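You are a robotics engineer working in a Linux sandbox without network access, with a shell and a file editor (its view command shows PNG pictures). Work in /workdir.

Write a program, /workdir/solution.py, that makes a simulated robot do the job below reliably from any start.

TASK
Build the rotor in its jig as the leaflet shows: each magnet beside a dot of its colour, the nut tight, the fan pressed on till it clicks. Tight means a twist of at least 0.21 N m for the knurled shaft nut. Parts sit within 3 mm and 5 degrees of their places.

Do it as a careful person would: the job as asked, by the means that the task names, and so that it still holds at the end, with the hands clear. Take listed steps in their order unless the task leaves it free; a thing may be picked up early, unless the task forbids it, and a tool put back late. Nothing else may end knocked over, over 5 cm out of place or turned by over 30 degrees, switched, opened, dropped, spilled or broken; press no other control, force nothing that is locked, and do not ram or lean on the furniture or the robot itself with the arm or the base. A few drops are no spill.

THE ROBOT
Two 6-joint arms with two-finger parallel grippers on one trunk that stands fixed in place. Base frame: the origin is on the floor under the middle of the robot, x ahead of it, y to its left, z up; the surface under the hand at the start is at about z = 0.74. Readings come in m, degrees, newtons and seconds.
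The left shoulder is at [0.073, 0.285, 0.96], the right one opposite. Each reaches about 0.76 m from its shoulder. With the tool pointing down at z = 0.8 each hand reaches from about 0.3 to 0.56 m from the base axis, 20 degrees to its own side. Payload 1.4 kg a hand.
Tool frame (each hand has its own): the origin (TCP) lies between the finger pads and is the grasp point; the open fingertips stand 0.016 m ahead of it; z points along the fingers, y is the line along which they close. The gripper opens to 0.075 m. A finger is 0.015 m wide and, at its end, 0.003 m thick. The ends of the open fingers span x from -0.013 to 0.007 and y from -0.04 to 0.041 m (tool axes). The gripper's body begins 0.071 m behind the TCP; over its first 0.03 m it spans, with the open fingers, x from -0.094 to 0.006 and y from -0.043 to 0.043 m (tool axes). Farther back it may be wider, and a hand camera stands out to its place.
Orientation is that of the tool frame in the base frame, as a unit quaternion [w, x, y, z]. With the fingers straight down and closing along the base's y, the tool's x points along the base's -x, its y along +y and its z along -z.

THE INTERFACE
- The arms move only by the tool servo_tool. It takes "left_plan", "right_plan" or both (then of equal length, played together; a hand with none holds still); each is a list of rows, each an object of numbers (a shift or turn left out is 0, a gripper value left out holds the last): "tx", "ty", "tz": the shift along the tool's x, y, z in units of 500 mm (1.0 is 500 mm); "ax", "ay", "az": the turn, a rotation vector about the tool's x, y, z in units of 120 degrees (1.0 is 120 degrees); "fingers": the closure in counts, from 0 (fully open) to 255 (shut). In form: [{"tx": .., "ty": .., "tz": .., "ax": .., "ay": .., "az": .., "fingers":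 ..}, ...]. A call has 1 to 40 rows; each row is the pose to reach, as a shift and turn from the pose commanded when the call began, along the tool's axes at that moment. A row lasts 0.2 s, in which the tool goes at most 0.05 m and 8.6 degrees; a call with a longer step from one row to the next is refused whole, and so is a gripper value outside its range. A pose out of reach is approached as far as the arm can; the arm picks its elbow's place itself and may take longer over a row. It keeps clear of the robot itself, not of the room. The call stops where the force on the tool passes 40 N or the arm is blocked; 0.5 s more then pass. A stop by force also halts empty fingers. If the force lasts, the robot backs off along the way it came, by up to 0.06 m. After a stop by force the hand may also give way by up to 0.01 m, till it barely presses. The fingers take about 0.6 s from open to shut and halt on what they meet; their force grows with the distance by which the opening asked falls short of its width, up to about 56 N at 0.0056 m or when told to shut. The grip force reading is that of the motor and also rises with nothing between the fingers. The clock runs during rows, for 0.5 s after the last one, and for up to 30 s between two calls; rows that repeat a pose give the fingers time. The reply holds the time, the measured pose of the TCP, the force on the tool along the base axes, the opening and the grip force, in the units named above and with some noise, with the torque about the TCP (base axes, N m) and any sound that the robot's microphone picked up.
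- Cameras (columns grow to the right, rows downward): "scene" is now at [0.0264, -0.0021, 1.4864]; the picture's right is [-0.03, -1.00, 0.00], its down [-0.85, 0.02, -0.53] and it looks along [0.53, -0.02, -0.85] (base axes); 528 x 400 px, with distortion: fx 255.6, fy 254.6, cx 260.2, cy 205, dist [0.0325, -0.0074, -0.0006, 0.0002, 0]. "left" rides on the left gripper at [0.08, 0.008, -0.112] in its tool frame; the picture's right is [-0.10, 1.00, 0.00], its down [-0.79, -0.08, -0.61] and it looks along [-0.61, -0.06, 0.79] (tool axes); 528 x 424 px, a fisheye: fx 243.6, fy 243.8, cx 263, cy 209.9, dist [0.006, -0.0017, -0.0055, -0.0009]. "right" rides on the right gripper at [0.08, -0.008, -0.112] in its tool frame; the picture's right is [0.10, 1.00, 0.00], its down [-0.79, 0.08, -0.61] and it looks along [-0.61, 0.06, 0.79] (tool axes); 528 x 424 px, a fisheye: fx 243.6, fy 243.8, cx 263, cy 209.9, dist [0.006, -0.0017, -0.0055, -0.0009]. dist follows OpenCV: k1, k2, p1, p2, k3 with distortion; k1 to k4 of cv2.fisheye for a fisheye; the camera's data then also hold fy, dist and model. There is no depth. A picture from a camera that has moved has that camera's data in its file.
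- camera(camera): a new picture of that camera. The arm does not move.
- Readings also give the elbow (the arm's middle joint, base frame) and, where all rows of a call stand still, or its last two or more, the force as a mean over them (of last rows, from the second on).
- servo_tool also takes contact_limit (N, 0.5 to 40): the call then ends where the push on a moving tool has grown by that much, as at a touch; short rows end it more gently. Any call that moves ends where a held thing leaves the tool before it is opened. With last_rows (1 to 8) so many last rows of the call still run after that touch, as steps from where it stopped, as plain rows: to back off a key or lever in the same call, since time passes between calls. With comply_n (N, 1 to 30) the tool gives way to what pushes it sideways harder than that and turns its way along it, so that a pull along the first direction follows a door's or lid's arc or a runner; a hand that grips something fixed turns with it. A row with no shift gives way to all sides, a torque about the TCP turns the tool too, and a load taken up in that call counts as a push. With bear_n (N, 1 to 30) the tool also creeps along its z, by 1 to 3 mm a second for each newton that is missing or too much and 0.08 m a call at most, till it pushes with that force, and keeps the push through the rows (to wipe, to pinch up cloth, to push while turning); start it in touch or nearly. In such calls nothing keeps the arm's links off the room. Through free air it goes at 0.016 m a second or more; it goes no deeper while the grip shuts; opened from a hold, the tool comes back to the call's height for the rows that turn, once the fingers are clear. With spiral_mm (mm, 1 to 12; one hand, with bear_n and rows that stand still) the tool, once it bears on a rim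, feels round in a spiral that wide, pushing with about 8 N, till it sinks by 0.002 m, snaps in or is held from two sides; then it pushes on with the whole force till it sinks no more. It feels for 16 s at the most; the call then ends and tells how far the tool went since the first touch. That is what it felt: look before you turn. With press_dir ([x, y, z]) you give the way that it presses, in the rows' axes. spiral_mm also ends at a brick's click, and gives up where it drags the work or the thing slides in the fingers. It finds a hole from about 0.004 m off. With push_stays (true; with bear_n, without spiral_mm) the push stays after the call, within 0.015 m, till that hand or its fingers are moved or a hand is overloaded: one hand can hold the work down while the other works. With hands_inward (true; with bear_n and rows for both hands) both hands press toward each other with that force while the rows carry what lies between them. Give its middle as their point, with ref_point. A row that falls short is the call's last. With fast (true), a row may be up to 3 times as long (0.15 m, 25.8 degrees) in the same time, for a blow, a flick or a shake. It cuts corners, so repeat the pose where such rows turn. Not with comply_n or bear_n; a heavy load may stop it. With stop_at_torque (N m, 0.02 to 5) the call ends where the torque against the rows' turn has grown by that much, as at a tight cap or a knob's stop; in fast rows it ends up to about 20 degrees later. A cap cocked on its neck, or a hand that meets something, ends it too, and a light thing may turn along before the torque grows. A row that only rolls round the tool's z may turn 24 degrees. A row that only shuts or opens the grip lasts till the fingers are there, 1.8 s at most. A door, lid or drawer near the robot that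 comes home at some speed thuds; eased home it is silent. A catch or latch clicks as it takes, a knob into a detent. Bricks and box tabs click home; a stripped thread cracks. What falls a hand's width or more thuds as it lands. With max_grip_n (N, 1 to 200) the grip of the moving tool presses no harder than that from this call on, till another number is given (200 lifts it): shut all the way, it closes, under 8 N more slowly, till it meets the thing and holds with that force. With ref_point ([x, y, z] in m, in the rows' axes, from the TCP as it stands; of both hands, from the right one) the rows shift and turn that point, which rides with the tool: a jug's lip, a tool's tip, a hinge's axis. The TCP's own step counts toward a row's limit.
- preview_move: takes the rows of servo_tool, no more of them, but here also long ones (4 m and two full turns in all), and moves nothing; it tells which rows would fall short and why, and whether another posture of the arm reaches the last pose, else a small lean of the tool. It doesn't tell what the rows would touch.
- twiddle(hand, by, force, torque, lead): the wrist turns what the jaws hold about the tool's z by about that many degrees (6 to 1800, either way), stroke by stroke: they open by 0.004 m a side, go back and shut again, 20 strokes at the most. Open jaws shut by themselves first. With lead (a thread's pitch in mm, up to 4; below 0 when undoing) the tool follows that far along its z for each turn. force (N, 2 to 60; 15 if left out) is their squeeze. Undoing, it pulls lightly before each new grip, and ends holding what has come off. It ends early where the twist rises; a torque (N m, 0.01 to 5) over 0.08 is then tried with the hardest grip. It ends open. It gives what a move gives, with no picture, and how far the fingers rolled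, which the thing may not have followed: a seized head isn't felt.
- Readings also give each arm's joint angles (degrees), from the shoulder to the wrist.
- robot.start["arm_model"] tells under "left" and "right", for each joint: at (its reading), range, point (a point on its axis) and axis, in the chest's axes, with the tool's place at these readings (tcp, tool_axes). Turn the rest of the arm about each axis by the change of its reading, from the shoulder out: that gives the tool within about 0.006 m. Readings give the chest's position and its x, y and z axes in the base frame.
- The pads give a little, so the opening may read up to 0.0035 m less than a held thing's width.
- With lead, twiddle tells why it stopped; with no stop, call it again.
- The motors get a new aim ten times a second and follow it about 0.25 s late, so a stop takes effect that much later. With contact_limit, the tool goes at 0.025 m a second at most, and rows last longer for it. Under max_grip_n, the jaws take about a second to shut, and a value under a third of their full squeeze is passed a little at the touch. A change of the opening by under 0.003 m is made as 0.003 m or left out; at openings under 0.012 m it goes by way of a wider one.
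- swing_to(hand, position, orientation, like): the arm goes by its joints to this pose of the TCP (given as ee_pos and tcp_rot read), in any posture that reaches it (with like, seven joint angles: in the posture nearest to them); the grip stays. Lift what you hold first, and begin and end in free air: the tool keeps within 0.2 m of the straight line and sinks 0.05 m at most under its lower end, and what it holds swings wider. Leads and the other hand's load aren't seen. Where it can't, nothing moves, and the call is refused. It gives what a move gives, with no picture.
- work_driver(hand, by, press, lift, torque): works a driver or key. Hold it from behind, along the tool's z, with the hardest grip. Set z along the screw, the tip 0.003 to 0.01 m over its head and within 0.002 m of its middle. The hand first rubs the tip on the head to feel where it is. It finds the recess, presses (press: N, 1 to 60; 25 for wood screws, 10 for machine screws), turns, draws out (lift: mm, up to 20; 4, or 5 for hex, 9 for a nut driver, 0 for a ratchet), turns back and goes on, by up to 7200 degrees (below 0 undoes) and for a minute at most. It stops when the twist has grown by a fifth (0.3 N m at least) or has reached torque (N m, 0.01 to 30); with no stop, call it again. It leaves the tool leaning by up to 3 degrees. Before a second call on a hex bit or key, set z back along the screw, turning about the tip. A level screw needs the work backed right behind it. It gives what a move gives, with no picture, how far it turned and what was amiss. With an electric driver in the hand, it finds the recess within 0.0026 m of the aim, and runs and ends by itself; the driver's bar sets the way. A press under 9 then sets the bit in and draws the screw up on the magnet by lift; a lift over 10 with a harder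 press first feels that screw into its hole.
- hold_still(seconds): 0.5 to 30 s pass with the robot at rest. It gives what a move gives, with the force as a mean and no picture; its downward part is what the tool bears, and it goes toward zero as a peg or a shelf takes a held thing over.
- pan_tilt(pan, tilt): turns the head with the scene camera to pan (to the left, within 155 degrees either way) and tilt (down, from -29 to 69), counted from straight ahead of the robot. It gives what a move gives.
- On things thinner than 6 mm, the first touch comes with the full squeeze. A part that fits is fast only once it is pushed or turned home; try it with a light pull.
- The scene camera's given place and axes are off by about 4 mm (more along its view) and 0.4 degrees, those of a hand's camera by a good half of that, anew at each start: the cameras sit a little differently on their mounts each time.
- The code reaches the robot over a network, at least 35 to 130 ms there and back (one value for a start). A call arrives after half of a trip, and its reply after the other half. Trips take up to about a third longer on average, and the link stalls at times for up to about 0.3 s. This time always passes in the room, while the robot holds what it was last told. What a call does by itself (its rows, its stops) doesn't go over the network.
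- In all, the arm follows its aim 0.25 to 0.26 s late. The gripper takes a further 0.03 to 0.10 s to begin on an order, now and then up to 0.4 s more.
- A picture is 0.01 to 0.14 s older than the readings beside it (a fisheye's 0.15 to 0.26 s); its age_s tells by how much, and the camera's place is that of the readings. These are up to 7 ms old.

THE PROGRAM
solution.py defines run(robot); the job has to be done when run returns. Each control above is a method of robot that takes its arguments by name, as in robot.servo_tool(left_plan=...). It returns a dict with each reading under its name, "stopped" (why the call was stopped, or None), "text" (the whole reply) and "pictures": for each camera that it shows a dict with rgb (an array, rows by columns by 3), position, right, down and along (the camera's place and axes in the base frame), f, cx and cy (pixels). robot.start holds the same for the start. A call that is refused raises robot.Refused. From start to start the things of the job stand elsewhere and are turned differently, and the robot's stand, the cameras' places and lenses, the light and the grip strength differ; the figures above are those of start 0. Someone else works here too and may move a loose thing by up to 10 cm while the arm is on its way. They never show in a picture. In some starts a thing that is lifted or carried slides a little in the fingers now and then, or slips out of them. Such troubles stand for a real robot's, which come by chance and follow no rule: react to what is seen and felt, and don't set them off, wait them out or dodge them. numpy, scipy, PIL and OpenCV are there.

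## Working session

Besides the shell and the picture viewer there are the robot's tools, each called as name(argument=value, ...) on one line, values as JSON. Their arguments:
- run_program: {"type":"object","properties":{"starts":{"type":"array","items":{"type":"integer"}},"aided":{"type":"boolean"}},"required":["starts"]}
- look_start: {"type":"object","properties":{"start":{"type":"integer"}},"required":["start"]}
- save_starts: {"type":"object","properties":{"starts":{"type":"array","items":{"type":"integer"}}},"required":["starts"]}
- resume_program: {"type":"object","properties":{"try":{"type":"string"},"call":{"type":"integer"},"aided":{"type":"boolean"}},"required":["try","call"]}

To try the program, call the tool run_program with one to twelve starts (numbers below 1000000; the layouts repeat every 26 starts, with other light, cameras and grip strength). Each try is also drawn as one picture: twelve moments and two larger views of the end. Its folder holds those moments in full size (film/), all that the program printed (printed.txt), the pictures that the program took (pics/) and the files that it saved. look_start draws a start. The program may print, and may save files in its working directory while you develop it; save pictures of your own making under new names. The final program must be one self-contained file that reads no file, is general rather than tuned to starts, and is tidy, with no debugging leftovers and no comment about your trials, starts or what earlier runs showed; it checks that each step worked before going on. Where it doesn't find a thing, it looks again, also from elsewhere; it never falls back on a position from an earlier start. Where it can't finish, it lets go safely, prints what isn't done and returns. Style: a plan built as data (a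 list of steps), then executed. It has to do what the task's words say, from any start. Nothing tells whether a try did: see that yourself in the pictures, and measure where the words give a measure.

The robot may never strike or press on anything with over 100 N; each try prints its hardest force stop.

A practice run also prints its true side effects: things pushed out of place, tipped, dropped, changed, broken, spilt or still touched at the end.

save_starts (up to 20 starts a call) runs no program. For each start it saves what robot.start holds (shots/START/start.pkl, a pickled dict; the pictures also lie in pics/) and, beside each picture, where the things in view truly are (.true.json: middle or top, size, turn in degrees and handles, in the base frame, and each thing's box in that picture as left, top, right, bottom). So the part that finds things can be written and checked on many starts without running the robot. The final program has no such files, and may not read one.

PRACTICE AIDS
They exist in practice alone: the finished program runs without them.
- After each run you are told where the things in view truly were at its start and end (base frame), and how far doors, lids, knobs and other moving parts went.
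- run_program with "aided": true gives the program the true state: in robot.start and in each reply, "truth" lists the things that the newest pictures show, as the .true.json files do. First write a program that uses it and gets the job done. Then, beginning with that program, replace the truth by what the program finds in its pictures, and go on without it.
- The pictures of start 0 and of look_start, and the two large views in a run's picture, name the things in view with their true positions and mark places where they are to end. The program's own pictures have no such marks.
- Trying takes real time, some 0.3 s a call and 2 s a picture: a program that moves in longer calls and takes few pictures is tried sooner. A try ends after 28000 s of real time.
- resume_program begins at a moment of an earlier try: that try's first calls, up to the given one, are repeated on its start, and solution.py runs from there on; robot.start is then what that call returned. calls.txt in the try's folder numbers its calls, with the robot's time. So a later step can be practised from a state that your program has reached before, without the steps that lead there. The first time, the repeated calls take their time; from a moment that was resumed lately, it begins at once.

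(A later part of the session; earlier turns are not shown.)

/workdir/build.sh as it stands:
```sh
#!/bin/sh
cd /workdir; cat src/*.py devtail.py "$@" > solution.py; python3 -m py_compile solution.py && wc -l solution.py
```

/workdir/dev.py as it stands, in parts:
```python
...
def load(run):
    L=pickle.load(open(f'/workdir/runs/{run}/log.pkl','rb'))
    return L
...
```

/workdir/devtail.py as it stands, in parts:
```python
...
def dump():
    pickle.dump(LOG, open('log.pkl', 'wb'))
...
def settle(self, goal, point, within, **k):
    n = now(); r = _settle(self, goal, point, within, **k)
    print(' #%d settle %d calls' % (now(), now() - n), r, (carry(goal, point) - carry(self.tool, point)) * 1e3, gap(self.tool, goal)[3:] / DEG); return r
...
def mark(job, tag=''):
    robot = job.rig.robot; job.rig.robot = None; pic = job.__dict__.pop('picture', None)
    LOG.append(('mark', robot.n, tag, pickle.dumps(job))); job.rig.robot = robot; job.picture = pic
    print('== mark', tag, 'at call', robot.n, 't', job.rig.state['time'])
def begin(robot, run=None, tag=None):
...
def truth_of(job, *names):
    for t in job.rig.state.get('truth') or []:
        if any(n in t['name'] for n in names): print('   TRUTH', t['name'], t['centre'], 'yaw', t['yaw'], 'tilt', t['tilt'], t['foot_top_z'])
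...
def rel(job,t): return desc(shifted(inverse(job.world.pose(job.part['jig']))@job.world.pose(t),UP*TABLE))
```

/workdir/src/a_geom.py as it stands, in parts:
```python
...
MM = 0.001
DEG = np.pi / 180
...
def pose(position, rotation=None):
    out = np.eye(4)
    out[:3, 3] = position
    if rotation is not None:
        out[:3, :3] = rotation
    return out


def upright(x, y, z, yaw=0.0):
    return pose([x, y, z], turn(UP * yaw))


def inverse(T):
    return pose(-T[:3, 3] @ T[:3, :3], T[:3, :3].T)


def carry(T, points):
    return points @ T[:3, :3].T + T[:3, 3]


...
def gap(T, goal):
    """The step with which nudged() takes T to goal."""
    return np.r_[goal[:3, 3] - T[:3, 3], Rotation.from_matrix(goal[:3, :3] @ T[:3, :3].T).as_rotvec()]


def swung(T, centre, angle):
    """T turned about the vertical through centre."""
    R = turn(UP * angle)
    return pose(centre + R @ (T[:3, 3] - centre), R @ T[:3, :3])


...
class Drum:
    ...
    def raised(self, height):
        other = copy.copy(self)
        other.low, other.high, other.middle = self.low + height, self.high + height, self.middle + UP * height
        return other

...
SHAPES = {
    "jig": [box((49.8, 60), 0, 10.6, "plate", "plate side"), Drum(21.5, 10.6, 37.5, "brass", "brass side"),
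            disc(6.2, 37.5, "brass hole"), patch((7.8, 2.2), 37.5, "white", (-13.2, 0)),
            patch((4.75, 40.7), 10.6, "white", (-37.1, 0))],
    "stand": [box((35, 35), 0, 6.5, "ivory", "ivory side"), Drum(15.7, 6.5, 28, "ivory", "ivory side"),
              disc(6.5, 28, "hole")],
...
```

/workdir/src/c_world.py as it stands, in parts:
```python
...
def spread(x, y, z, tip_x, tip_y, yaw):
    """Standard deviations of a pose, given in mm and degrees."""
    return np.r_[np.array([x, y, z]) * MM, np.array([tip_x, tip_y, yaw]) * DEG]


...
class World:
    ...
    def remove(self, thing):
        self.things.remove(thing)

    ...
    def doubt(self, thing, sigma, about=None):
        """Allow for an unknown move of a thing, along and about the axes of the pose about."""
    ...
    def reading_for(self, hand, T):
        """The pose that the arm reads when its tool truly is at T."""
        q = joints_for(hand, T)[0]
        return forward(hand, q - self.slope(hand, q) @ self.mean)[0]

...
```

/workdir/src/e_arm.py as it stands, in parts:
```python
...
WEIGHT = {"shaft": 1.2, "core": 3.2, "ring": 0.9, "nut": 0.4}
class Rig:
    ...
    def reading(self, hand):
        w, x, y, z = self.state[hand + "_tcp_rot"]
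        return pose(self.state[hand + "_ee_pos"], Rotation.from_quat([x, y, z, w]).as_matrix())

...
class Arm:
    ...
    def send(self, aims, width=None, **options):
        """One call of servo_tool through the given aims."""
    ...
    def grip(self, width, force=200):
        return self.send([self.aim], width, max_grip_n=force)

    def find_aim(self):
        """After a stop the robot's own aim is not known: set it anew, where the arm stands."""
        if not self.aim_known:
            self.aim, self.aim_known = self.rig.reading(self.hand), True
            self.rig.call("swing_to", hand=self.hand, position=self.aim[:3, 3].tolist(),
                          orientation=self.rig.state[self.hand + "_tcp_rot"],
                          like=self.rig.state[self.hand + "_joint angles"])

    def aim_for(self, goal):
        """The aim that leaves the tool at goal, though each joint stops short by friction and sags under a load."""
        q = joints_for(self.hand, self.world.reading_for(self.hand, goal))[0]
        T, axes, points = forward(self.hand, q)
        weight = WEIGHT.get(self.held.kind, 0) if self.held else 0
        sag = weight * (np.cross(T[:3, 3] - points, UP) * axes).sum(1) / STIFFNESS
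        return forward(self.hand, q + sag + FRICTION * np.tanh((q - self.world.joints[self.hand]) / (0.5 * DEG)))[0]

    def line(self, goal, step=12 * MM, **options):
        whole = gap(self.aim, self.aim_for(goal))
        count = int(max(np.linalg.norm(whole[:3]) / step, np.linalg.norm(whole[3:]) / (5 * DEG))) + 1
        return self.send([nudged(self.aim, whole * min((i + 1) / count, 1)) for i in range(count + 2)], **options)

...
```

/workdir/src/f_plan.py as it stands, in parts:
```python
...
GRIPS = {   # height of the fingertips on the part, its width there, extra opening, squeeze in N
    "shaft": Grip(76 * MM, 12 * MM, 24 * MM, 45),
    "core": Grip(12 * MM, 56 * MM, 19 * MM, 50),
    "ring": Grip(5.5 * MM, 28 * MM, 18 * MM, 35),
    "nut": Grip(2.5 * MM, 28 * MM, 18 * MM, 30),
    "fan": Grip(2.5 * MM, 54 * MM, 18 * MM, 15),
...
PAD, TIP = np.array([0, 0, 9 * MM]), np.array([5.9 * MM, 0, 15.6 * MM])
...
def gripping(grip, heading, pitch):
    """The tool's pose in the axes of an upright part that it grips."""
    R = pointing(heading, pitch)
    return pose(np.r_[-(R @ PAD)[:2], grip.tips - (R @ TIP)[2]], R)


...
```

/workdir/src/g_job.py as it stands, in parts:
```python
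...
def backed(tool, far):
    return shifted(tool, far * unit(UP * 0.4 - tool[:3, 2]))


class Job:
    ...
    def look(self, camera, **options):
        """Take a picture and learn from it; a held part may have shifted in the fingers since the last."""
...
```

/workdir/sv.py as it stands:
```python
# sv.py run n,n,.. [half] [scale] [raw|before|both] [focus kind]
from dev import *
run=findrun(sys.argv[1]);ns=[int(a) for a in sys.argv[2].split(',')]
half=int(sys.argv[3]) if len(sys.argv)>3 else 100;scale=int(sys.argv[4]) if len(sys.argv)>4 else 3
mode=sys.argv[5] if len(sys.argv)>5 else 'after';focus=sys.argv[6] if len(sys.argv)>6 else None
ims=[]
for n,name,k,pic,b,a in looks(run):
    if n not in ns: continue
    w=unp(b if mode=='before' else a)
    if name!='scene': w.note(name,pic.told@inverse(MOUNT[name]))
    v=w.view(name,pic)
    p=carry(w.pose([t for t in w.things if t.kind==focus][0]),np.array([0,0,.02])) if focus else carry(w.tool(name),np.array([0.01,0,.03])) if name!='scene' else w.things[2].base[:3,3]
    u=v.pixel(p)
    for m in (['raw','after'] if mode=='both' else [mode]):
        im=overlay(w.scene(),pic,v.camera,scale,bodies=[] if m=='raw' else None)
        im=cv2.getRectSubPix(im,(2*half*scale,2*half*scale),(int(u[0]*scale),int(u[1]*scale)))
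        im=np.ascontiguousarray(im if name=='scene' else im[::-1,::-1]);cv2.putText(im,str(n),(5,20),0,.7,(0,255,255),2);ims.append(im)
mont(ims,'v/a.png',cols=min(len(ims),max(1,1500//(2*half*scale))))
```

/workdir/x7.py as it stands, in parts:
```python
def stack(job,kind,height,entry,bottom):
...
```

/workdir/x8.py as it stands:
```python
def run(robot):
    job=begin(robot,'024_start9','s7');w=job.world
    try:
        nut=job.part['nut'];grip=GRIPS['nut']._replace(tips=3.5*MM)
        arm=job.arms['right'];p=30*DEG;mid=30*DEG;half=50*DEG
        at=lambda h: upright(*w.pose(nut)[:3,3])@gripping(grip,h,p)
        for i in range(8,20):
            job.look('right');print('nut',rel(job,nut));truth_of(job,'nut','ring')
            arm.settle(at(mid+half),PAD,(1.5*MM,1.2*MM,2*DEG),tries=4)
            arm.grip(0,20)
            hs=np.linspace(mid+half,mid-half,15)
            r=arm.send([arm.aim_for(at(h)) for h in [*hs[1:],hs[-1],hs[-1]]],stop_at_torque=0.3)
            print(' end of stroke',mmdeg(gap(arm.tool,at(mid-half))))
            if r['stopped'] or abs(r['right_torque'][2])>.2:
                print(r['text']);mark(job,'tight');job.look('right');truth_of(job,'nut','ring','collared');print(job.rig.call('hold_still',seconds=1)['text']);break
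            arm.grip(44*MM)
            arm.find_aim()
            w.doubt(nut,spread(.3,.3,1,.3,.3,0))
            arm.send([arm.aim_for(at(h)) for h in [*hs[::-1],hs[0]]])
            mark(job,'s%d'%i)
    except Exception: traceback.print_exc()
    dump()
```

```bash
cd /workdir && grep "stop_at\|TRUTH kn\|^nut" runs/025_start9/printed.txt | cut -c1-170; sed -i "s/'024_start9','s7'/'025_start9','s19'/; s/range(8,20)/range(20,25)/" x8.py; ./build.sh x8.py
```

```text
nut (0.7 0.7 104.0) tilt -0.2,0.7 yaw 29.7
   TRUTH knurled shaft nut [0.535, 0.0, 0.851] yaw -168.0 tilt 0 [0.845, 0.857]
 #418 send r {'stop_at_torque': np.float64(0.3)} t 546.4 F [-3.0, -2.4, 0.7] M [0.06, 0.07, 0.06] w 27.0 g 16.2 None []
nut (0.7 0.8 103.5) tilt -0.1,0.7 yaw 29.7
   TRUTH knurled shaft nut [0.535, 0.0, 0.85] yaw 92.0 tilt 0 [0.844, 0.856]
 #424 send r {'stop_at_torque': np.float64(0.3)} t 559.4 F [-2.1, -1.5, -0.1] M [0.14, 0.05, 0.05] w 27.0 g 16.8 None []
nut (0.7 0.8 103.2) tilt -0.1,0.7 yaw 29.7
   TRUTH knurled shaft nut [0.535, 0.0, 0.85] yaw -7.0 tilt 0 [0.844, 0.856]
 #431 send r {'stop_at_torque': np.float64(0.3)} t 572.8 F [-3.7, -3.8, 0.5] M [0.02, 0.07, 0.06] w 27.3 g 16.2 None []
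nut (0.7 0.8 102.7) tilt -0.1,0.7 yaw 29.8
   TRUTH knurled shaft nut [0.535, 0.0, 0.85] yaw -106.0 tilt 0 [0.844, 0.856]
 #437 send r {'stop_at_torque': np.float64(0.3)} t 585.5 F [-4.0, -3.0, -1.1] M [0.06, 0.03, 0.05] w 27.3 g 16.7 None []
nut (0.8 0.7 102.3) tilt -0.1,0.8 yaw 29.7
   TRUTH knurled shaft nut [0.535, 0.0, 0.849] yaw 155.0 tilt 0 [0.843, 0.855]
 #443 send r {'stop_at_torque': np.float64(0.3)} t 597.9 F [-3.7, -3.5, 0.7] M [0.04, 0.03, 0.03] w 27.0 g 16.5 None []
nut (0.7 0.7 102.2) tilt -0.1,0.9 yaw 29.8
   TRUTH knurled shaft nut [0.535, 0.0, 0.849] yaw 55.0 tilt 0 [0.843, 0.855]
 #450 send r {'stop_at_torque': np.float64(0.3)} t 611.2 F [-0.1, 0.5, -0.4] M [0.06, 0.05, 0.06] w 27.3 g 16.2 None []
nut (0.8 0.6 101.8) tilt -0.1,1.0 yaw 29.8
   TRUTH knurled shaft nut [0.535, 0.0, 0.849] yaw -44.0 tilt 0 [0.843, 0.855]
 #456 send r {'stop_at_torque': np.float64(0.3)} t 623.8 F [-4.4, -3.2, 1.8] M [-0.01, 0.07, 0.06] w 27.3 g 16.7 None []
nut (0.7 0.4 101.4) tilt -0.0,1.1 yaw 29.8
   TRUTH knurled shaft nut [0.535, 0.0, 0.848] yaw -143.0 tilt 0 [0.842, 0.854]
 #463 send r {'stop_at_torque': np.float64(0.3)} t 637.0 F [-4.4, -2.5, -0.1] M [0.08, 0.06, 0.09] w 27.0 g 16.2 None []
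nut (0.8 0.3 101.0) tilt -0.0,1.1 yaw 29.8
   TRUTH knurled shaft nut [0.535, 0.0, 0.848] yaw 117.0 tilt 0 [0.842, 0.854]
 #469 send r {'stop_at_torque': np.float64(0.3)} t 649.5 F [-3.0, -3.4, 1.0] M [0.11, -0.03, 0.04] w 27.3 g 16.7 None []
nut (0.9 0.2 100.9) tilt -0.0,1.1 yaw 29.8
   TRUTH knurled shaft nut [0.535, 0.0, 0.848] yaw 18.0 tilt 0 [0.842, 0.854]
 #476 send r {'stop_at_torque': np.float64(0.3)} t 664.0 F [1.6, 1.5, 4.9] M [0.04, 0.03, 0.06] w 27.3 g 16.8 None []
nut (0.7 0.1 100.4) tilt 0.0,1.1 yaw 29.8
   TRUTH knurled shaft nut [0.535, 0.0, 0.847] yaw -82.0 tilt 0 [0.841, 0.853]
 #483 send r {'stop_at_torque': np.float64(0.3)} t 677.3 F [-5.0, -3.2, 0.7] M [0.06, 0.05, 0.07] w 27.0 g 16.6 None []
nut (0.8 0.3 100.3) tilt -0.0,1.2 yaw 29.8
   TRUTH knurled shaft nut [0.535, 0.0, 0.847] yaw 178.0 tilt 0 [0.841, 0.853]
 #489 send r {'stop_at_torque': np.float64(0.3)} t 690.1 F [2.6, 2.4, 7.5] M [-0.02, 0.05, 0.02] w 27.0 g 16.1 None []
1310 solution.py
```

resume_program(try="025_start9", call=491, aided=true)

```text
start 9: the program ran to its end; ended at 771 s after 35 calls; force stops 0; side effects: none; picture: runs/026_start9/film.png
truly, at the start (base frame, m): collared shaft middle [0.519, 0.345, 0.797], turned -77.0 degrees; slotted core middle [0.424, 0.107, 0.756], turned -126.0 degrees; brass end ring middle [0.643, 0.009, 0.747], turned -53.0 degrees; red magnet middle [0.394, -0.132, 0.761], turned -84.0 degrees; blue magnet middle [0.399, -0.179, 0.761], turned -84.0 degrees; red magnet middle [0.404, -0.225, 0.761], turned -84.0 degrees; blue magnet middle [0.442, -0.127, 0.761], turned -84.0 degrees; red magnet middle [0.447, -0.174, 0.761], turned -84.0 degrees; blue magnet middle [0.452, -0.22, 0.761], turned -84.0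 degrees; knurled shaft nut middle [0.51, -0.173, 0.746], turned -123.0 degrees; cooling fan middle [0.57, -0.314, 0.747], turned 54.0 degrees; shaft holder middle [0.605, 0.14, 0.754], turned -90.0 degrees; magnet holder middle [0.423, -0.176, 0.747], turned -84.0 degrees
truly, at the end (base frame, m): collared shaft middle [0.535, 0.0, 0.814], turned -99.0 degrees; slotted core middle [0.535, 0.0, 0.811], turned -99.0 degrees; brass end ring middle [0.535, 0.0, 0.833], turned 172.0 degrees; knurled shaft nut middle [0.535, 0.0, 0.846], turned -98.0 degrees; shaft holder middle [0.605, 0.14, 0.754], turned -90.0 degrees; magnet holder middle [0.423, -0.176, 0.747], turned -84.0 degrees; leaflet middle [0.802, -0.08, 0.873], turned -91.0 degrees
ke [-1.01 -0.14  1.39  0.28  0.14 -0.08]
 #503 send r {'max_grip_n': np.int64(200)} t 718.2 F [1.3, 0.4, 0.7] M [0.02, -0.04, -0.01] w 44.1 g 0.0 None []
== mark s21 at call 504 t 722.0
 #505 look right 0.2s [-0.16  0.3   0.41  0.02 -0.02  0.04] ji67 st91 co51 nu80
nut (0.8 0.5 99.1) tilt 0.1,1.0 yaw 29.8
   TRUTH brass end ring [0.535, 0.0, 0.833] yaw 171.0 tilt 0 [0.827, 0.84]
   TRUTH knurled shaft nut [0.535, 0.0, 0.846] yaw -98.0 tilt 0 [0.84, 0.852]
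 #507 settle 2 calls True [ 0.22  0.37 -0.83] [ 0.36 -0.3  -0.04]
 #508 send r {'max_grip_n': np.int64(20)} t 726.9 F [-2.8, -1.4, 0.5] M [-0.02, -0.1, 0.05] w 27.0 g 16.5 None []
 #509 send r {'stop_at_torque': np.float64(0.3)} t 733.6 F [1.8, 0.3, 2.8] M [0.05, 0.0, 0.17] w 27.0 g 16.4 None []
 end of stroke [-2.33  0.55 -1.79  0.3   0.83 -0.11]
 #510 send r {'max_grip_n': np.int64(200)} t 734.6 F [-3.8, -2.7, -0.5] M [0.02, 0.0, -0.01] w 43.8 g 0.0 None []
== mark s22 at call 511 t 738.4
 #512 look right 0.2s [-0.36  0.31  0.04  0.02  0.06  0.02] ji61 st91 co52 nu78
nut (0.9 0.7 99.0) tilt 0.0,1.0 yaw 29.7
   TRUTH brass end ring [0.535, 0.0, 0.833] yaw 171.0 tilt 0 [0.827, 0.84]
   TRUTH knurled shaft nut [0.535, 0.0, 0.846] yaw -98.0 tilt 0 [0.84, 0.852]
 #516 settle 4 calls False [1.8  0.99 1.84] [ 0.4  -0.64  0.08]
 #517 send r {'max_grip_n': np.int64(20)} t 745.2 F [-5.9, -1.0, -0.7] M [0.07, -0.17, 0.02] w 27.3 g 17.0 None []
 #518 send r {'stop_at_torque': np.float64(0.3)} t 751.8 F [-3.3, -4.2, 0.0] M [0.03, -0.03, 0.12] w 27.0 g 16.4 None []
 end of stroke [-2.12  0.79 -0.8   0.4   0.55 -0.2 ]
 #519 send r {'max_grip_n': np.int64(200)} t 752.8 F [-3.5, -2.7, 0.2] M [-0.01, -0.01, 0.04] w 44.1 g 0.1 None []
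== mark s23 at call 520 t 756.6
 #521 look right 0.2s [ 0.01 -0.18  0.12 -0.02  0.01 -0.03] ji61 st91 co52 nu81
nut (0.9 0.7 99.0) tilt 0.1,1.0 yaw 29.7
   TRUTH brass end ring [0.535, 0.0, 0.833] yaw 171.0 tilt 0 [0.827, 0.84]
   TRUTH knurled shaft nut [0.535, 0.0, 0.846] yaw -99.0 tilt 0 [0.84, 0.852]
 #522 settle 1 calls True [ 1.21 -0.26  0.18] [ 0.15 -0.2  -0.02]
 #523 send r {'max_grip_n': np.int64(20)} t 760.4 F [4.2, 2.0, 2.7] M [-0.03, 0.12, 0.05] w 27.5 g 16.6 None []
 #524 send r {'stop_at_torque': np.float64(0.3)} t 765.9 F [2.6, 1.6, 7.0] M [-0.03, 0.06, 0.1] w 27.0 g 17.0 None []
 end of stroke [-3.2   0.98 -1.1   0.49  0.94  0.18]
 #525 send r {'max_grip_n': np.int64(200)} t 766.9 F [-4.2, -4.4, -0.4] M [-0.01, 0.0, -0.01] w 44.1 g 0.1 None []
== mark s24 at call 526 t 770.9
```

```bash
cd /workdir && grep -v "look right" runs/026_start9/printed.txt | cut -c1-170
```

```text
nut (0.8 0.3 100.0) tilt 0.0,1.1 yaw 29.8
   TRUTH brass end ring [0.535, 0.0, 0.833] yaw -88.0 tilt 0 [0.827, 0.84]
   TRUTH knurled shaft nut [0.535, 0.0, 0.847] yaw 79.0 tilt 0 [0.841, 0.853]
 #494 settle 2 calls True [-0.06 -0.19  0.64] [ 0.05 -0.53 -0.04]
 #495 send r {'max_grip_n': np.int64(20)} t 699.8 F [-4.2, -2.4, 0.2] M [0.1, -0.08, 0.03] w 27.5 g 16.2 None []
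 #496 send r {'stop_at_torque': np.float64(0.3)} t 703.6 F [-3.2, -2.4, 0.7] M [0.06, 0.06, 0.07] w 27.5 g 17.1 None []
 end of stroke [ 2.49 -1.27  4.03 -0.09 -0.78 -0.26]
 #497 send r {'max_grip_n': np.int64(200)} t 704.5 F [-0.6, -0.9, -0.6] M [0.02, -0.02, 0.02] w 44.4 g 0.1 None []
== mark s20 at call 498 t 708.3
nut (0.7 0.6 99.5) tilt 0.0,1.0 yaw 29.8
   TRUTH brass end ring [0.535, 0.0, 0.833] yaw 173.0 tilt 0 [0.827, 0.84]
   TRUTH knurled shaft nut [0.535, 0.0, 0.846] yaw -20.0 tilt 0 [0.84, 0.852]
 #500 settle 1 calls True [ 0.81  0.39 -0.31] [ 0.07 -0.34 -0.12]
 #501 send r {'max_grip_n': np.int64(20)} t 712.2 F [-5.2, -2.3, -0.2] M [0.08, -0.1, 0.02] w 27.3 g 16.6 None []
 #502 send r {'stop_at_torque': np.float64(0.3)} t 716.9 F [2.3, 2.2, 5.0] M [0.1, 0.07, 0.14] w 27.0 g 16.6 None []
 end of stroke [-1.01 -0.14  1.39  0.28  0.14 -0.08]
 #503 send r {'max_grip_n': np.int64(200)} t 718.2 F [1.3, 0.4, 0.7] M [0.02, -0.04, -0.01] w 44.1 g 0.0 None []
== mark s21 at call 504 t 722.0
nut (0.8 0.5 99.1) tilt 0.1,1.0 yaw 29.8
   TRUTH brass end ring [0.535, 0.0, 0.833] yaw 171.0 tilt 0 [0.827, 0.84]
   TRUTH knurled shaft nut [0.535, 0.0, 0.846] yaw -98.0 tilt 0 [0.84, 0.852]
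 #507 settle 2 calls True [ 0.22  0.37 -0.83] [ 0.36 -0.3  -0.04]
 #508 send r {'max_grip_n': np.int64(20)} t 726.9 F [-2.8, -1.4, 0.5] M [-0.02, -0.1, 0.05] w 27.0 g 16.5 None []
 #509 send r {'stop_at_torque': np.float64(0.3)} t 733.6 F [1.8, 0.3, 2.8] M [0.05, 0.0, 0.17] w 27.0 g 16.4 None []
 end of stroke [-2.33  0.55 -1.79  0.3   0.83 -0.11]
 #510 send r {'max_grip_n': np.int64(200)} t 734.6 F [-3.8, -2.7, -0.5] M [0.02, 0.0, -0.01] w 43.8 g 0.0 None []
== mark s22 at call 511 t 738.4
nut (0.9 0.7 99.0) tilt 0.0,1.0 yaw 29.7
   TRUTH brass end ring [0.535, 0.0, 0.833] yaw 171.0 tilt 0 [0.827, 0.84]
   TRUTH knurled shaft nut [0.535, 0.0, 0.846] yaw -98.0 tilt 0 [0.84, 0.852]
 #516 settle 4 calls False [1.8  0.99 1.84] [ 0.4  -0.64  0.08]
 #517 send r {'max_grip_n': np.int64(20)} t 745.2 F [-5.9, -1.0, -0.7] M [0.07, -0.17, 0.02] w 27.3 g 17.0 None []
 #518 send r {'stop_at_torque': np.float64(0.3)} t 751.8 F [-3.3, -4.2, 0.0] M [0.03, -0.03, 0.12] w 27.0 g 16.4 None []
 end of stroke [-2.12  0.79 -0.8   0.4   0.55 -0.2 ]
 #519 send r {'max_grip_n': np.int64(200)} t 752.8 F [-3.5, -2.7, 0.2] M [-0.01, -0.01, 0.04] w 44.1 g 0.1 None []
== mark s23 at call 520 t 756.6
nut (0.9 0.7 99.0) tilt 0.1,1.0 yaw 29.7
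   TRUTH brass end ring [0.535, 0.0, 0.833] yaw 171.0 tilt 0 [0.827, 0.84]
   TRUTH knurled shaft nut [0.535, 0.0, 0.846] yaw -99.0 tilt 0 [0.84, 0.852]
 #522 settle 1 calls True [ 1.21 -0.26  0.18] [ 0.15 -0.2  -0.02]
 #523 send r {'max_grip_n': np.int64(20)} t 760.4 F [4.2, 2.0, 2.7] M [-0.03, 0.12, 0.05] w 27.5 g 16.6 None []
 #524 send r {'stop_at_torque': np.float64(0.3)} t 765.9 F [2.6, 1.6, 7.0] M [-0.03, 0.06, 0.1] w 27.0 g 17.0 None []
 end of stroke [-3.2   0.98 -1.1   0.49  0.94  0.18]
 #525 send r {'max_grip_n': np.int64(200)} t 766.9 F [-4.2, -4.4, -0.4] M [-0.01, 0.0, -0.01] w 44.1 g 0.1 None []
== mark s24 at call 526 t 770.9
```

```bash
cd /workdir && cat > x8.py <<'EOF'
def run(robot):
    job=begin(robot,'026_start9','s22');w=job.world
    try:
        nut=job.part['nut'];grip=GRIPS['nut']._replace(tips=4.5*MM)
        arm=job.arms['right'];p=30*DEG;mid=30*DEG;half=25*DEG
        at=lambda h: upright(*w.pose(nut)[:3,3])@gripping(grip,h,p)
        arm.send([arm.aim_for(at(h)) for h in np.linspace(80,55,6)*DEG])
        for force in (30,42,200,200):
            job.look('right');print('nut',rel(job,nut));truth_of(job,'nut','ring','collared')
            arm.settle(at(mid+half),PAD,(1*MM,1*MM,2*DEG),tries=6)
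            arm.grip(0,force)
            a0=arm.aim;c=w.reading_for('right',arm.tool)@pose(inverse(arm.tool)[:3,:]@np.r_[w.pose(nut)[:3,3],1]);r0=job.rig.reading('right')
            for k in range(1,13):
                g=swung(a0,c[:3,3],-k*4*DEG)
                r=arm.send([g,g,g]);print('  ',k*4,'turned %.1f'%(gap(r0,job.rig.reading('right'))[5]/DEG),'M',r['right_torque'],'F',r['right_force'],'pos',(carry(arm.tool,PAD)-w.pose(nut)[:3,3])*1e3)
            arm.grip(44*MM)
            arm.find_aim()
            w.doubt(nut,spread(.3,.3,1,.3,.3,0))
            arm.send([arm.aim_for(at(h)) for h in np.linspace(mid-half,mid+half,10)])
            mark(job,'f%d'%force)
        job.look('right');print('nut',rel(job,nut));truth_of(job,'nut','ring','collared')
    except Exception: traceback.print_exc()
    dump()
EOF
./build.sh x8.py
```

```text
1311 solution.py
```

resume_program(try="026_start9", call=511, aided=true)

```text
start 9: the program ran to its end; ended at 825 s after 72 calls; force stops 0; side effects: none; picture: runs/027_start9/film.png
truly, at the start (base frame, m): collared shaft middle [0.519, 0.345, 0.797], turned -77.0 degrees; slotted core middle [0.424, 0.107, 0.756], turned -126.0 degrees; brass end ring middle [0.643, 0.009, 0.747], turned -53.0 degrees; red magnet middle [0.394, -0.132, 0.761], turned -84.0 degrees; blue magnet middle [0.399, -0.179, 0.761], turned -84.0 degrees; red magnet middle [0.404, -0.225, 0.761], turned -84.0 degrees; blue magnet middle [0.442, -0.127, 0.761], turned -84.0 degrees; red magnet middle [0.447, -0.174, 0.761], turned -84.0 degrees; blue magnet middle [0.452, -0.22, 0.761], turned -84.0 degrees; knurled shaft nut middle [0.51, -0.173, 0.746], turned -123.0 degrees; cooling fan middle [0.57, -0.314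, 0.747], turned 54.0 degrees; shaft holder middle [0.605, 0.14, 0.754], turned -90.0 degrees; magnet holder middle [0.423, -0.176, 0.747], turned -84.0 degrees
truly, at the end (base frame, m): collared shaft middle [0.535, 0.0, 0.814], turned -99.0 degrees; slotted core middle [0.535, 0.0, 0.811], turned -99.0 degrees; brass end ring middle [0.535, 0.0, 0.833], turned 171.0 degrees; knurled shaft nut middle [0.535, 0.0, 0.846], turned -108.0 degrees; shaft holder middle [0.605, 0.14, 0.754], turned -90.0 degrees; magnet holder middle [0.423, -0.176, 0.747], turned -84.0 degrees; leaflet middle [0.802, -0.08, 0.873], turned -91.0 degrees
]
   36 turned -34.0 M [0.18, 0.17, 0.31] F [-1.5, -3.9, 1.1] pos [-1.89  1.16 12.76]
   40 turned -37.8 M [0.14, 0.09, 0.3] F [-2.3, -4.7, -0.4] pos [-1.91  0.98 12.56]
   44 turned -41.8 M [0.14, 0.11, 0.32] F [-0.8, -2.8, -0.5] pos [-2.24  1.33 12.89]
   48 turned -45.7 M [0.18, 0.08, 0.36] F [-0.4, -1.9, 0.7] pos [-2.35  1.32 13.04]
 #563 send r {'max_grip_n': np.int64(200)} t 800.6 F [-3.5, -2.7, 0.0] M [0.02, 0.0, 0.04] w 43.8 g 0.0 None []
== mark f200 at call 564 t 803.1
 #565 look right 0.2s [ 0.25  0.1   0.36  0.01 -0.07 -0.03] ji68 co52 nu75
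nut (1.4 0.9 99.1) tilt 0.5,0.8 yaw 29.6
   TRUTH collared shaft [0.535, 0.0, 0.814] yaw -100.0 tilt 0 [0.757, 0.871]
   TRUTH brass end ring [0.535, 0.0, 0.833] yaw 170.0 tilt 0 [0.827, 0.84]
   TRUTH knurled shaft nut [0.535, 0.0, 0.846] yaw -108.0 tilt 0 [0.84, 0.852]
 #567 settle 2 calls True [-0.42 -0.15 -0.07] [ 0.26 -0.1   0.01]
 #568 send r {'max_grip_n': np.int64(200)} t 806.8 F [3.5, 0.8, 5.5] M [-0.07, 0.08, -0.03] w 26.7 g 56.0 None []
   4 turned -1.5 M [-0.08, -0.15, 0.23] F [-1.6, -0.5, 2.8] pos [-0.17  2.28 13.65]
   8 turned -5.3 M [0.02, 0.0, 0.31] F [-2.1, -2.3, -0.5] pos [-0.12  2.46 13.62]
   12 turned -9.0 M [-0.02, 0.06, 0.4] F [4.0, 1.0, 5.6] pos [ 0.29  2.58 13.61]
   16 turned -13.4 M [-0.04, 0.12, 0.31] F [2.6, 0.8, 4.0] pos [ 0.68  2.96 13.59]
   20 turned -17.1 M [-0.02, 0.1, 0.34] F [1.1, -0.9, 2.4] pos [ 1.04  2.7  13.58]
   24 turned -21.4 M [0.2, 0.17, 0.37] F [-0.3, -3.5, -0.3] pos [ 1.08  3.24 13.66]
   28 turned -25.5 M [0.08, 0.12, 0.37] F [3.5, 0.8, 3.9] pos [ 1.23  3.12 13.91]
   32 turned -29.8 M [0.11, 0.17, 0.29] F [4.1, 1.0, 3.3] pos [ 1.7   2.72 14.02]
   36 turned -33.6 M [0.16, 0.06, 0.37] F [-1.0, -2.9, 0.1] pos [ 1.73  2.56 14.07]
   40 turned -37.4 M [0.14, 0.06, 0.39] F [0.4, -2.3, -0.2] pos [ 1.4   2.47 13.97]
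   44 turned -41.9 M [0.17, 0.07, 0.3] F [-0.9, -4.6, 0.3] pos [ 1.3   2.21 14.31]
   48 turned -45.7 M [0.18, 0.06, 0.34] F [2.6, 0.3, 2.3] pos [ 1.48  2.07 14.48]
 #581 send r {'max_grip_n': np.int64(200)} t 821.9 F [-1.9, -1.3, -0.4] M [0.03, -0.03, 0.03] w 43.5 g 0.0 None []
== mark f200 at call 582 t 824.5
 #583 look right 0.1s [ 0.03 -0.    0.46  0.01 -0.02 -0.02] ji68 co56 nu75
nut (1.5 1.0 99.1) tilt 0.5,0.7 yaw 29.6
   TRUTH collared shaft [0.535, 0.0, 0.814] yaw -100.0 tilt 0 [0.757, 0.871]
   TRUTH brass end ring [0.535, 0.0, 0.833] yaw 170.0 tilt 0 [0.827, 0.84]
   TRUTH knurled shaft nut [0.535, 0.0, 0.846] yaw -109.0 tilt 0 [0.84, 0.852]
```

```bash
cd /workdir && grep -v "look right" runs/027_start9/printed.txt | cut -c1-170
```

```text
nut (0.9 0.6 99.5) tilt 0.2,0.9 yaw 29.7
   TRUTH collared shaft [0.535, 0.0, 0.814] yaw -99.0 tilt 0 [0.757, 0.871]
   TRUTH brass end ring [0.535, 0.0, 0.833] yaw 172.0 tilt 0 [0.827, 0.84]
   TRUTH knurled shaft nut [0.535, 0.0, 0.846] yaw -98.0 tilt 0 [0.84, 0.852]
 #515 settle 2 calls True [-0.26  0.09  0.47] [0.27 0.22 0.6 ]
 #516 send r {'max_grip_n': np.int64(30)} t 744.3 F [0.9, 0.0, 0.4] M [0.02, -0.02, 0.04] w 27.0 g 26.9 None []
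   4 turned -2.9 M [0.01, 0.1, 0.21] F [4.5, 0.6, 0.6] pos [ 0.07  0.31 13.09]
   8 turned -7.1 M [0.06, 0.03, 0.15] F [-1.2, -1.7, 1.7] pos [-0.26  0.06 13.09]
   12 turned -11.0 M [0.05, 0.1, 0.21] F [3.8, 1.6, -0.7] pos [-0.8  -0.43 13.42]
   16 turned -14.7 M [0.06, 0.15, 0.21] F [4.5, 2.5, 0.7] pos [-1.28 -0.76 13.65]
   20 turned -18.8 M [0.05, 0.13, 0.23] F [3.7, 1.8, -0.4] pos [-2.24 -0.72 13.4 ]
   24 turned -22.5 M [0.07, 0.15, 0.21] F [3.4, 1.4, -0.3] pos [-2.44 -0.57 13.57]
   28 turned -26.8 M [0.12, 0.1, 0.19] F [1.8, -0.5, 0.0] pos [-2.47 -0.31 13.89]
   32 turned -30.2 M [0.08, 0.04, 0.25] F [-0.3, -0.4, 0.7] pos [-2.64 -0.48 14.15]
   36 turned -34.4 M [0.07, 0.06, 0.2] F [-0.4, -1.8, 0.6] pos [-3.42 -0.75 14.65]
   40 turned -38.9 M [0.06, 0.04, 0.15] F [-1.5, -2.7, 0.2] pos [-4.44 -0.45 15.18]
   44 turned -42.7 M [0.12, 0.04, 0.17] F [-2.7, -3.2, -0.6] pos [-5.04 -0.49 15.29]
   48 turned -46.7 M [0.08, 0.05, 0.18] F [0.1, -2.2, -2.9] pos [-5.44 -0.14 16.02]
 #529 send r {'max_grip_n': np.int64(200)} t 759.3 F [-0.9, -0.2, -1.3] M [0.01, 0.06, 0.03] w 43.8 g 0.0 None []
== mark f30 at call 530 t 761.8
nut (1.3 0.6 99.2) tilt 0.3,0.9 yaw 29.7
   TRUTH collared shaft [0.535, 0.0, 0.814] yaw -100.0 tilt 0 [0.757, 0.871]
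   TRUTH brass end ring [0.535, 0.0, 0.833] yaw 170.0 tilt 0 [0.827, 0.84]
   TRUTH knurled shaft nut [0.535, 0.0, 0.846] yaw -99.0 tilt 0 [0.84, 0.852]
 #532 settle 1 calls True [ 0.96 -0.22 -0.34] [ 0.22 -0.21 -0.13]
 #533 send r {'max_grip_n': np.int64(42)} t 765.0 F [-4.6, -2.5, 0.7] M [-0.03, -0.14, 0.0] w 26.7 g 39.2 None []
   4 turned -1.4 M [-0.07, -0.07, 0.27] F [2.3, 1.2, 5.5] pos [-1.12  1.14 13.75]
   8 turned -5.0 M [-0.1, 0.0, 0.34] F [2.7, 0.4, 5.3] pos [-1.13  1.12 13.68]
   12 turned -9.7 M [-0.03, 0.02, 0.26] F [3.3, 0.3, 4.8] pos [-0.96  1.52 13.27]
   16 turned -14.0 M [0.02, 0.02, 0.24] F [-0.5, -0.9, 1.9] pos [-0.31  1.9  13.23]
   20 turned -17.6 M [0.01, 0.03, 0.22] F [2.2, 1.3, 2.4] pos [ 0.02  1.97 13.19]
   24 turned -21.4 M [0.02, 0.12, 0.3] F [3.9, 1.6, 4.1] pos [ 0.06  1.98 13.51]
   28 turned -25.5 M [0.15, 0.07, 0.27] F [0.0, -1.5, 2.5] pos [-0.31  1.99 13.22]
   32 turned -29.7 M [0.11, 0.02, 0.28] F [0.5, -2.0, 0.2] pos [-0.62  1.64 13.4 ]
   36 turned -33.5 M [0.14, 0.04, 0.34] F [-3.0, -2.6, 0.1] pos [-1.34  1.49 13.33]
   40 turned -37.4 M [0.15, 0.03, 0.39] F [-2.0, -3.7, 0.3] pos [-1.72  1.27 13.32]
   44 turned -41.7 M [0.15, 0.06, 0.29] F [-2.6, -3.4, 0.3] pos [-2.33  0.97 13.2 ]
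   48 turned -46.1 M [0.15, 0.04, 0.23] F [-2.5, -3.3, -0.7] pos [-3.11  1.12 13.06]
 #546 send r {'max_grip_n': np.int64(200)} t 779.9 F [-2.7, -2.1, 0.1] M [0.03, 0.01, 0.01] w 43.8 g 0.1 None []
== mark f42 at call 547 t 782.5
nut (1.3 0.8 99.1) tilt 0.4,0.9 yaw 29.7
   TRUTH collared shaft [0.535, 0.0, 0.814] yaw -99.0 tilt 0 [0.757, 0.871]
   TRUTH brass end ring [0.535, 0.0, 0.833] yaw 172.0 tilt 0 [0.827, 0.84]
   TRUTH knurled shaft nut [0.535, 0.0, 0.846] yaw -102.0 tilt 0 [0.84, 0.852]
 #549 settle 1 calls True [0.35 0.55 0.75] [ 0.22 -0.11  0.12]
 #550 send r {'max_grip_n': np.int64(200)} t 785.6 F [-0.6, 0.5, 0.9] M [-0.04, -0.13, 0.01] w 26.7 g 55.7 None []
   4 turned -1.8 M [-0.12, -0.02, 0.19] F [2.8, 0.4, 4.3] pos [-1.12  0.78 12.51]
   8 turned -5.1 M [-0.02, -0.08, 0.3] F [2.7, 0.6, 3.8] pos [-1.41  1.14 12.66]
   12 turned -8.7 M [-0.03, -0.01, 0.43] F [2.7, 0.7, 5.7] pos [-1.36  1.11 12.61]
   16 turned -13.4 M [0.0, 0.05, 0.29] F [1.9, 0.7, 3.4] pos [-1.02  1.3  12.46]
   20 turned -17.3 M [0.04, 0.06, 0.36] F [-2.6, -3.3, 0.4] pos [-1.06  1.34 12.34]
   24 turned -21.4 M [0.09, 0.19, 0.34] F [3.1, -0.1, 3.5] pos [-0.91  1.35 12.45]
   28 turned -25.7 M [0.11, 0.14, 0.31] F [2.3, 0.3, 4.0] pos [-1.01  1.13 12.5 ]
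   32 turned -29.9 M [0.18, 0.16, 0.28] F [-0.2, -1.8, 1.3] pos [-1.2   1.34 12.34]
   36 turned -34.0 M [0.18, 0.17, 0.31] F [-1.5, -3.9, 1.1] pos [-1.89  1.16 12.76]
   40 turned -37.8 M [0.14, 0.09, 0.3] F [-2.3, -4.7, -0.4] pos [-1.91  0.98 12.56]
   44 turned -41.8 M [0.14, 0.11, 0.32] F [-0.8, -2.8, -0.5] pos [-2.24  1.33 12.89]
   48 turned -45.7 M [0.18, 0.08, 0.36] F [-0.4, -1.9, 0.7] pos [-2.35  1.32 13.04]
 #563 send r {'max_grip_n': np.int64(200)} t 800.6 F [-3.5, -2.7, 0.0] M [0.02, 0.0, 0.04] w 43.8 g 0.0 None []
== mark f200 at call 564 t 803.1
nut (1.4 0.9 99.1) tilt 0.5,0.8 yaw 29.6
   TRUTH collared shaft [0.535, 0.0, 0.814] yaw -100.0 tilt 0 [0.757, 0.871]
   TRUTH brass end ring [0.535, 0.0, 0.833] yaw 170.0 tilt 0 [0.827, 0.84]
   TRUTH knurled shaft nut [0.535, 0.0, 0.846] yaw -108.0 tilt 0 [0.84, 0.852]
 #567 settle 2 calls True [-0.42 -0.15 -0.07] [ 0.26 -0.1   0.01]
 #568 send r {'max_grip_n': np.int64(200)} t 806.8 F [3.5, 0.8, 5.5] M [-0.07, 0.08, -0.03] w 26.7 g 56.0 None []
   4 turned -1.5 M [-0.08, -0.15, 0.23] F [-1.6, -0.5, 2.8] pos [-0.17  2.28 13.65]
   8 turned -5.3 M [0.02, 0.0, 0.31] F [-2.1, -2.3, -0.5] pos [-0.12  2.46 13.62]
   12 turned -9.0 M [-0.02, 0.06, 0.4] F [4.0, 1.0, 5.6] pos [ 0.29  2.58 13.61]
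   16 turned -13.4 M [-0.04, 0.12, 0.31] F [2.6, 0.8, 4.0] pos [ 0.68  2.96 13.59]
   20 turned -17.1 M [-0.02, 0.1, 0.34] F [1.1, -0.9, 2.4] pos [ 1.04  2.7  13.58]
   24 turned -21.4 M [0.2, 0.17, 0.37] F [-0.3, -3.5, -0.3] pos [ 1.08  3.24 13.66]
   28 turned -25.5 M [0.08, 0.12, 0.37] F [3.5, 0.8, 3.9] pos [ 1.23  3.12 13.91]
   32 turned -29.8 M [0.11, 0.17, 0.29] F [4.1, 1.0, 3.3] pos [ 1.7   2.72 14.02]
   36 turned -33.6 M [0.16, 0.06, 0.37] F [-1.0, -2.9, 0.1] pos [ 1.73  2.56 14.07]
   40 turned -37.4 M [0.14, 0.06, 0.39] F [0.4, -2.3, -0.2] pos [ 1.4   2.47 13.97]
   44 turned -41.9 M [0.17, 0.07, 0.3] F [-0.9, -4.6, 0.3] pos [ 1.3   2.21 14.31]
   48 turned -45.7 M [0.18, 0.06, 0.34] F [2.6, 0.3, 2.3] pos [ 1.48  2.07 14.48]
 #581 send r {'max_grip_n': np.int64(200)} t 821.9 F [-1.9, -1.3, -0.4] M [0.03, -0.03, 0.03] w 43.5 g 0.0 None []
== mark f200 at call 582 t 824.5
nut (1.5 1.0 99.1) tilt 0.5,0.7 yaw 29.6
   TRUTH collared shaft [0.535, 0.0, 0.814] yaw -100.0 tilt 0 [0.757, 0.871]
   TRUTH brass end ring [0.535, 0.0, 0.833] yaw 170.0 tilt 0 [0.827, 0.84]
   TRUTH knurled shaft nut [0.535, 0.0, 0.846] yaw -109.0 tilt 0 [0.84, 0.852]
```

```bash
cd /workdir && python3 sv.py 023 306,308 45 7 raw fan
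```

```text
(no output)
```

View /workdir/v/a.png

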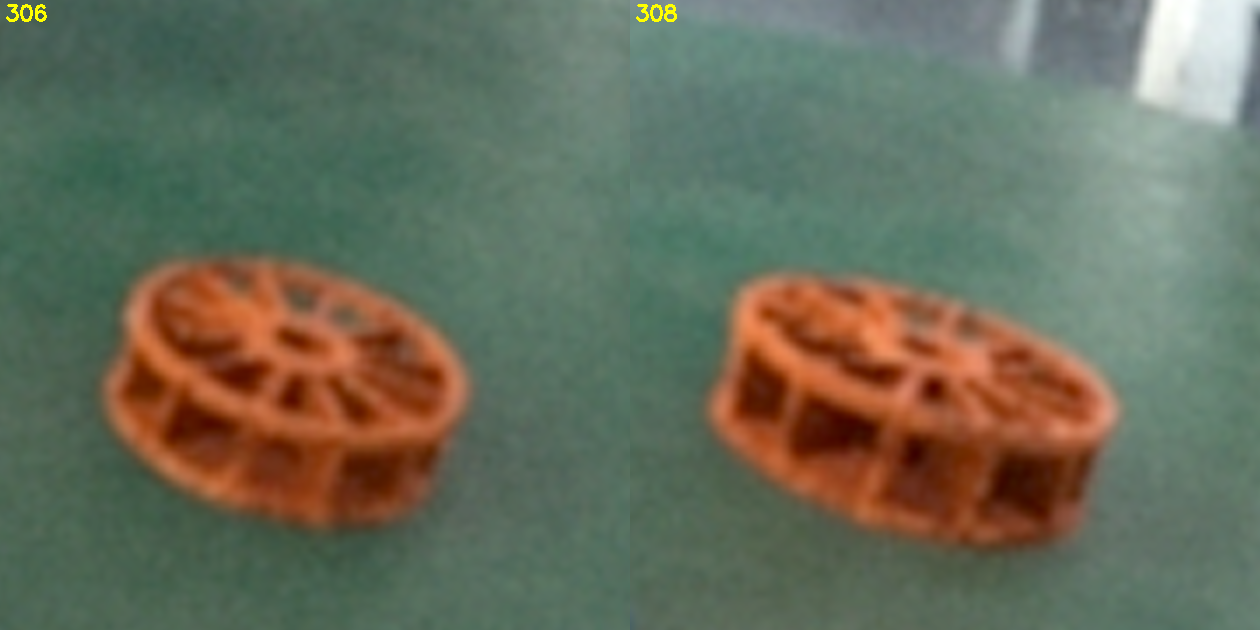

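```bash
cd /workdir && python3 - <<'EOF'
import re
s=open('src/e_arm.py').read()
s=s.replace('''    def aim_for(self, goal):
        """The aim that leaves the tool at goal, though each joint stops short by friction and sags under a load."""''','''    def aim_for(self, goal, push=0.0):
        """The aim that leaves the tool at goal and pushing down, though joints stop short and give under a load."""''')
s=s.replace("weight = WEIGHT.get(self.held.kind, 0) if self.held else 0","weight = (WEIGHT.get(self.held.kind, 0) if self.held else 0) - push")
open('src/e_arm.py','w').write(s)
EOF
sed -n '/^def stack/,/^def run/p' x7.py | head -n -1 > x9.py; cat >> x9.py <<'EOF'
def run(robot):
    job=begin(robot,'027_start9','f200');w=job.world
    try:
        arm=job.arms['right'];arm.line(backed(arm.tool,50*MM),8*MM)
        job.rotor.shapes+=[s.raised(44*MM) for s in SHAPES['nut']];w.remove(job.part['nut'])
        stack(job,'fan',58*MM,18*MM,0)
    except Exception: traceback.print_exc()
    dump()
EOF
./build.sh x9.py
```

```text
1305 solution.py
```

resume_program(try="027_start9", call=582, aided=true)

```text
start 9: the program ran to its end; ended at 946 s after 103 calls; force stops 0; side effects: mr fan is still touched; picture: runs/028_start9/film.png
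truly, at the start (base frame, m): collared shaft middle [0.519, 0.345, 0.797], turned -77.0 degrees; slotted core middle [0.424, 0.107, 0.756], turned -126.0 degrees; brass end ring middle [0.643, 0.009, 0.747], turned -53.0 degrees; red magnet middle [0.394, -0.132, 0.761], turned -84.0 degrees; blue magnet middle [0.399, -0.179, 0.761], turned -84.0 degrees; red magnet middle [0.404, -0.225, 0.761], turned -84.0 degrees; blue magnet middle [0.442, -0.127, 0.761], turned -84.0 degrees; red magnet middle [0.447, -0.174, 0.761], turned -84.0 degrees; blue magnet middle [0.452, -0.22, 0.761], turned -84.0 degrees; knurled shaft nut middle [0.51, -0.173, 0.746], turned -123.0 degrees; cooling fan middle [0.57, -0.314, 0.747], turned 54.0 degrees; shaft holder middle [0.605, 0.14, 0.754], turned -90.0 degrees; magnet holder middle [0.423, -0.176, 0.747], turned -84.0 degrees
truly, at the end (base frame, m): collared shaft middle [0.535, 0.0, 0.814], turned -93.0 degrees; slotted core middle [0.535, 0.0, 0.811], turned -93.0 degrees; brass end ring middle [0.535, 0.0, 0.833], turned 177.0 degrees; knurled shaft nut middle [0.535, 0.0, 0.846], turned -102.0 degrees; cooling fan middle [0.538, 0.001, 0.883], turned 44.0 degrees; shaft holder middle [0.605, 0.14, 0.754], turned -90.0 degrees; magnet holder middle [0.423, -0.176, 0.747], turned -84.0 degrees; leaflet middle [0.802, -0.08, 0.873], turned -91.0 degrees
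34] [ 0.46 -0.35  0.09]
 #652 look right 0.1s [ 0.55  0.05  1.02  0.08 -0.14 -0.04] ji75 st93 fa84 co46 held fan [-0.07 -0.1  -0.   -0.13  0.09  0.22]
 #654 look right 0.1s [ 0.34  0.21  0.59  0.07 -0.1   0.  ] ji76 st93 fa42 co46 held fan [-0. -0.  0. -0.  0. -0.]
 #654 look right 0.1s [-0.01  0.    0.06  0.   -0.01  0.01] ji78 st93 fa85 co46 held fan [ 0.06  0.3  -0.01 -1.75  2.26  0.53]
 #656 look right 0.1s [-0.44 -1.05 -1.79 -0.2   0.2  -0.09] ji76 st97 fa84 co44 held fan [-0.3  -0.29  0.1  -0.28  0.42 -0.78]
 #658 settle 2 calls True [-0.06 -0.21  1.19] [-0.05 -0.33 -0.34]
 #659 look right 0.2s [-0.71  0.79 -0.07  0.09  0.1   0.12] ji77 st93 fa81 co41 held fan [-0.04 -0.02  0.01 -0.07  0.17 -0.56]
 #661 settle 2 calls True [ 0.45 -0.14  0.19] [-0.2  -0.47  0.18]
 #663 look right 0.2s [ 0.47  0.58  1.53  0.16 -0.18  0.01] ji72 st100 fa84 co43 held fan [ 0.02  0.01 -0.01 -0.06  0.07  0.06]
 #665 look right 0.1s [-0.14  0.4   0.18  0.03 -0.02  0.06] ji75 st96 fa60 co47 held fan [-0.11 -0.06  0.16 -0.26  0.33  1.04]
 #667 look right 0.1s [-0.73 -0.46 -1.35 -0.17  0.19  0.04] ji75 st93 fa83 co38 held fan [-0.14 -0.13  0.16 -0.25  0.4  -0.92]
 #670 settle 3 calls True [-0.19 -0.37  0.84] [ 0.24 -0.09 -0.33]
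 #672 look right 0.1s [ 0.3   0.52  0.91  0.09 -0.13  0.05] ji78 st96 fa82 co50 held fan [-0.15 -0.1   0.03 -0.2   0.28  0.11]
 #674 look right 0.1s [ 0.15  0.24  0.35  0.05 -0.07  0.03] ji80 st93 fa76 co48 held fan [-0.14 -0.12  0.17 -0.27  0.41 -0.06]
 #676 look right 0.1s [-0.46 -0.63 -1.35 -0.15  0.18 -0.05] ji74 st100 fa77 co44 held fan [-0.13 -0.09  0.11 -0.22  0.4  -1.51]
 #680 settle 4 calls True [ 0.01 -0.43  0.73] [ 0.31  0.07 -0.1 ]
 #682 look right 0.2s [ 0.34  0.2   0.97  0.05 -0.12  0.01] ji76 st96 fa70 co46 held fan [-0.16 -0.13  0.02 -0.29  0.37  0.38]
 #684 look right 0.2s [ 0.22  0.29  0.51  0.1  -0.07  0.02] ji76 st92 fa40 co46 held fan [-0. -0.  0. -0.  0. -0.]
 #684 look right 0.1s [ 0.    0.01  0.02  0.01 -0.    0.01] ji77 st92 fa75 co46 held fan [-2.14 -1.52 -0.18 -2.78  3.35  0.72]
Traceback (most recent call last):
  File "solution.py", line 1303, in run
    stack(job,'fan',58*MM,18*MM,0)
    ~~~~~^^^^^^^^^^^^^^^^^^^^^^^^^
  File "solution.py", line 1294, in stack
    job.enter(arm,lambda:at(y),entry);print(rel(job,t));truth_of(job,kind);mark(job,kind+'on')
    ~~~~~~~~~^^^^^^^^^^^^^^^^^^^^^^^^
  File "solution.py", line 1188, in enter
    raise Trouble(f"the {arm.held.kind} won't go on")
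<run_path>.Trouble: the fan won't go on
```

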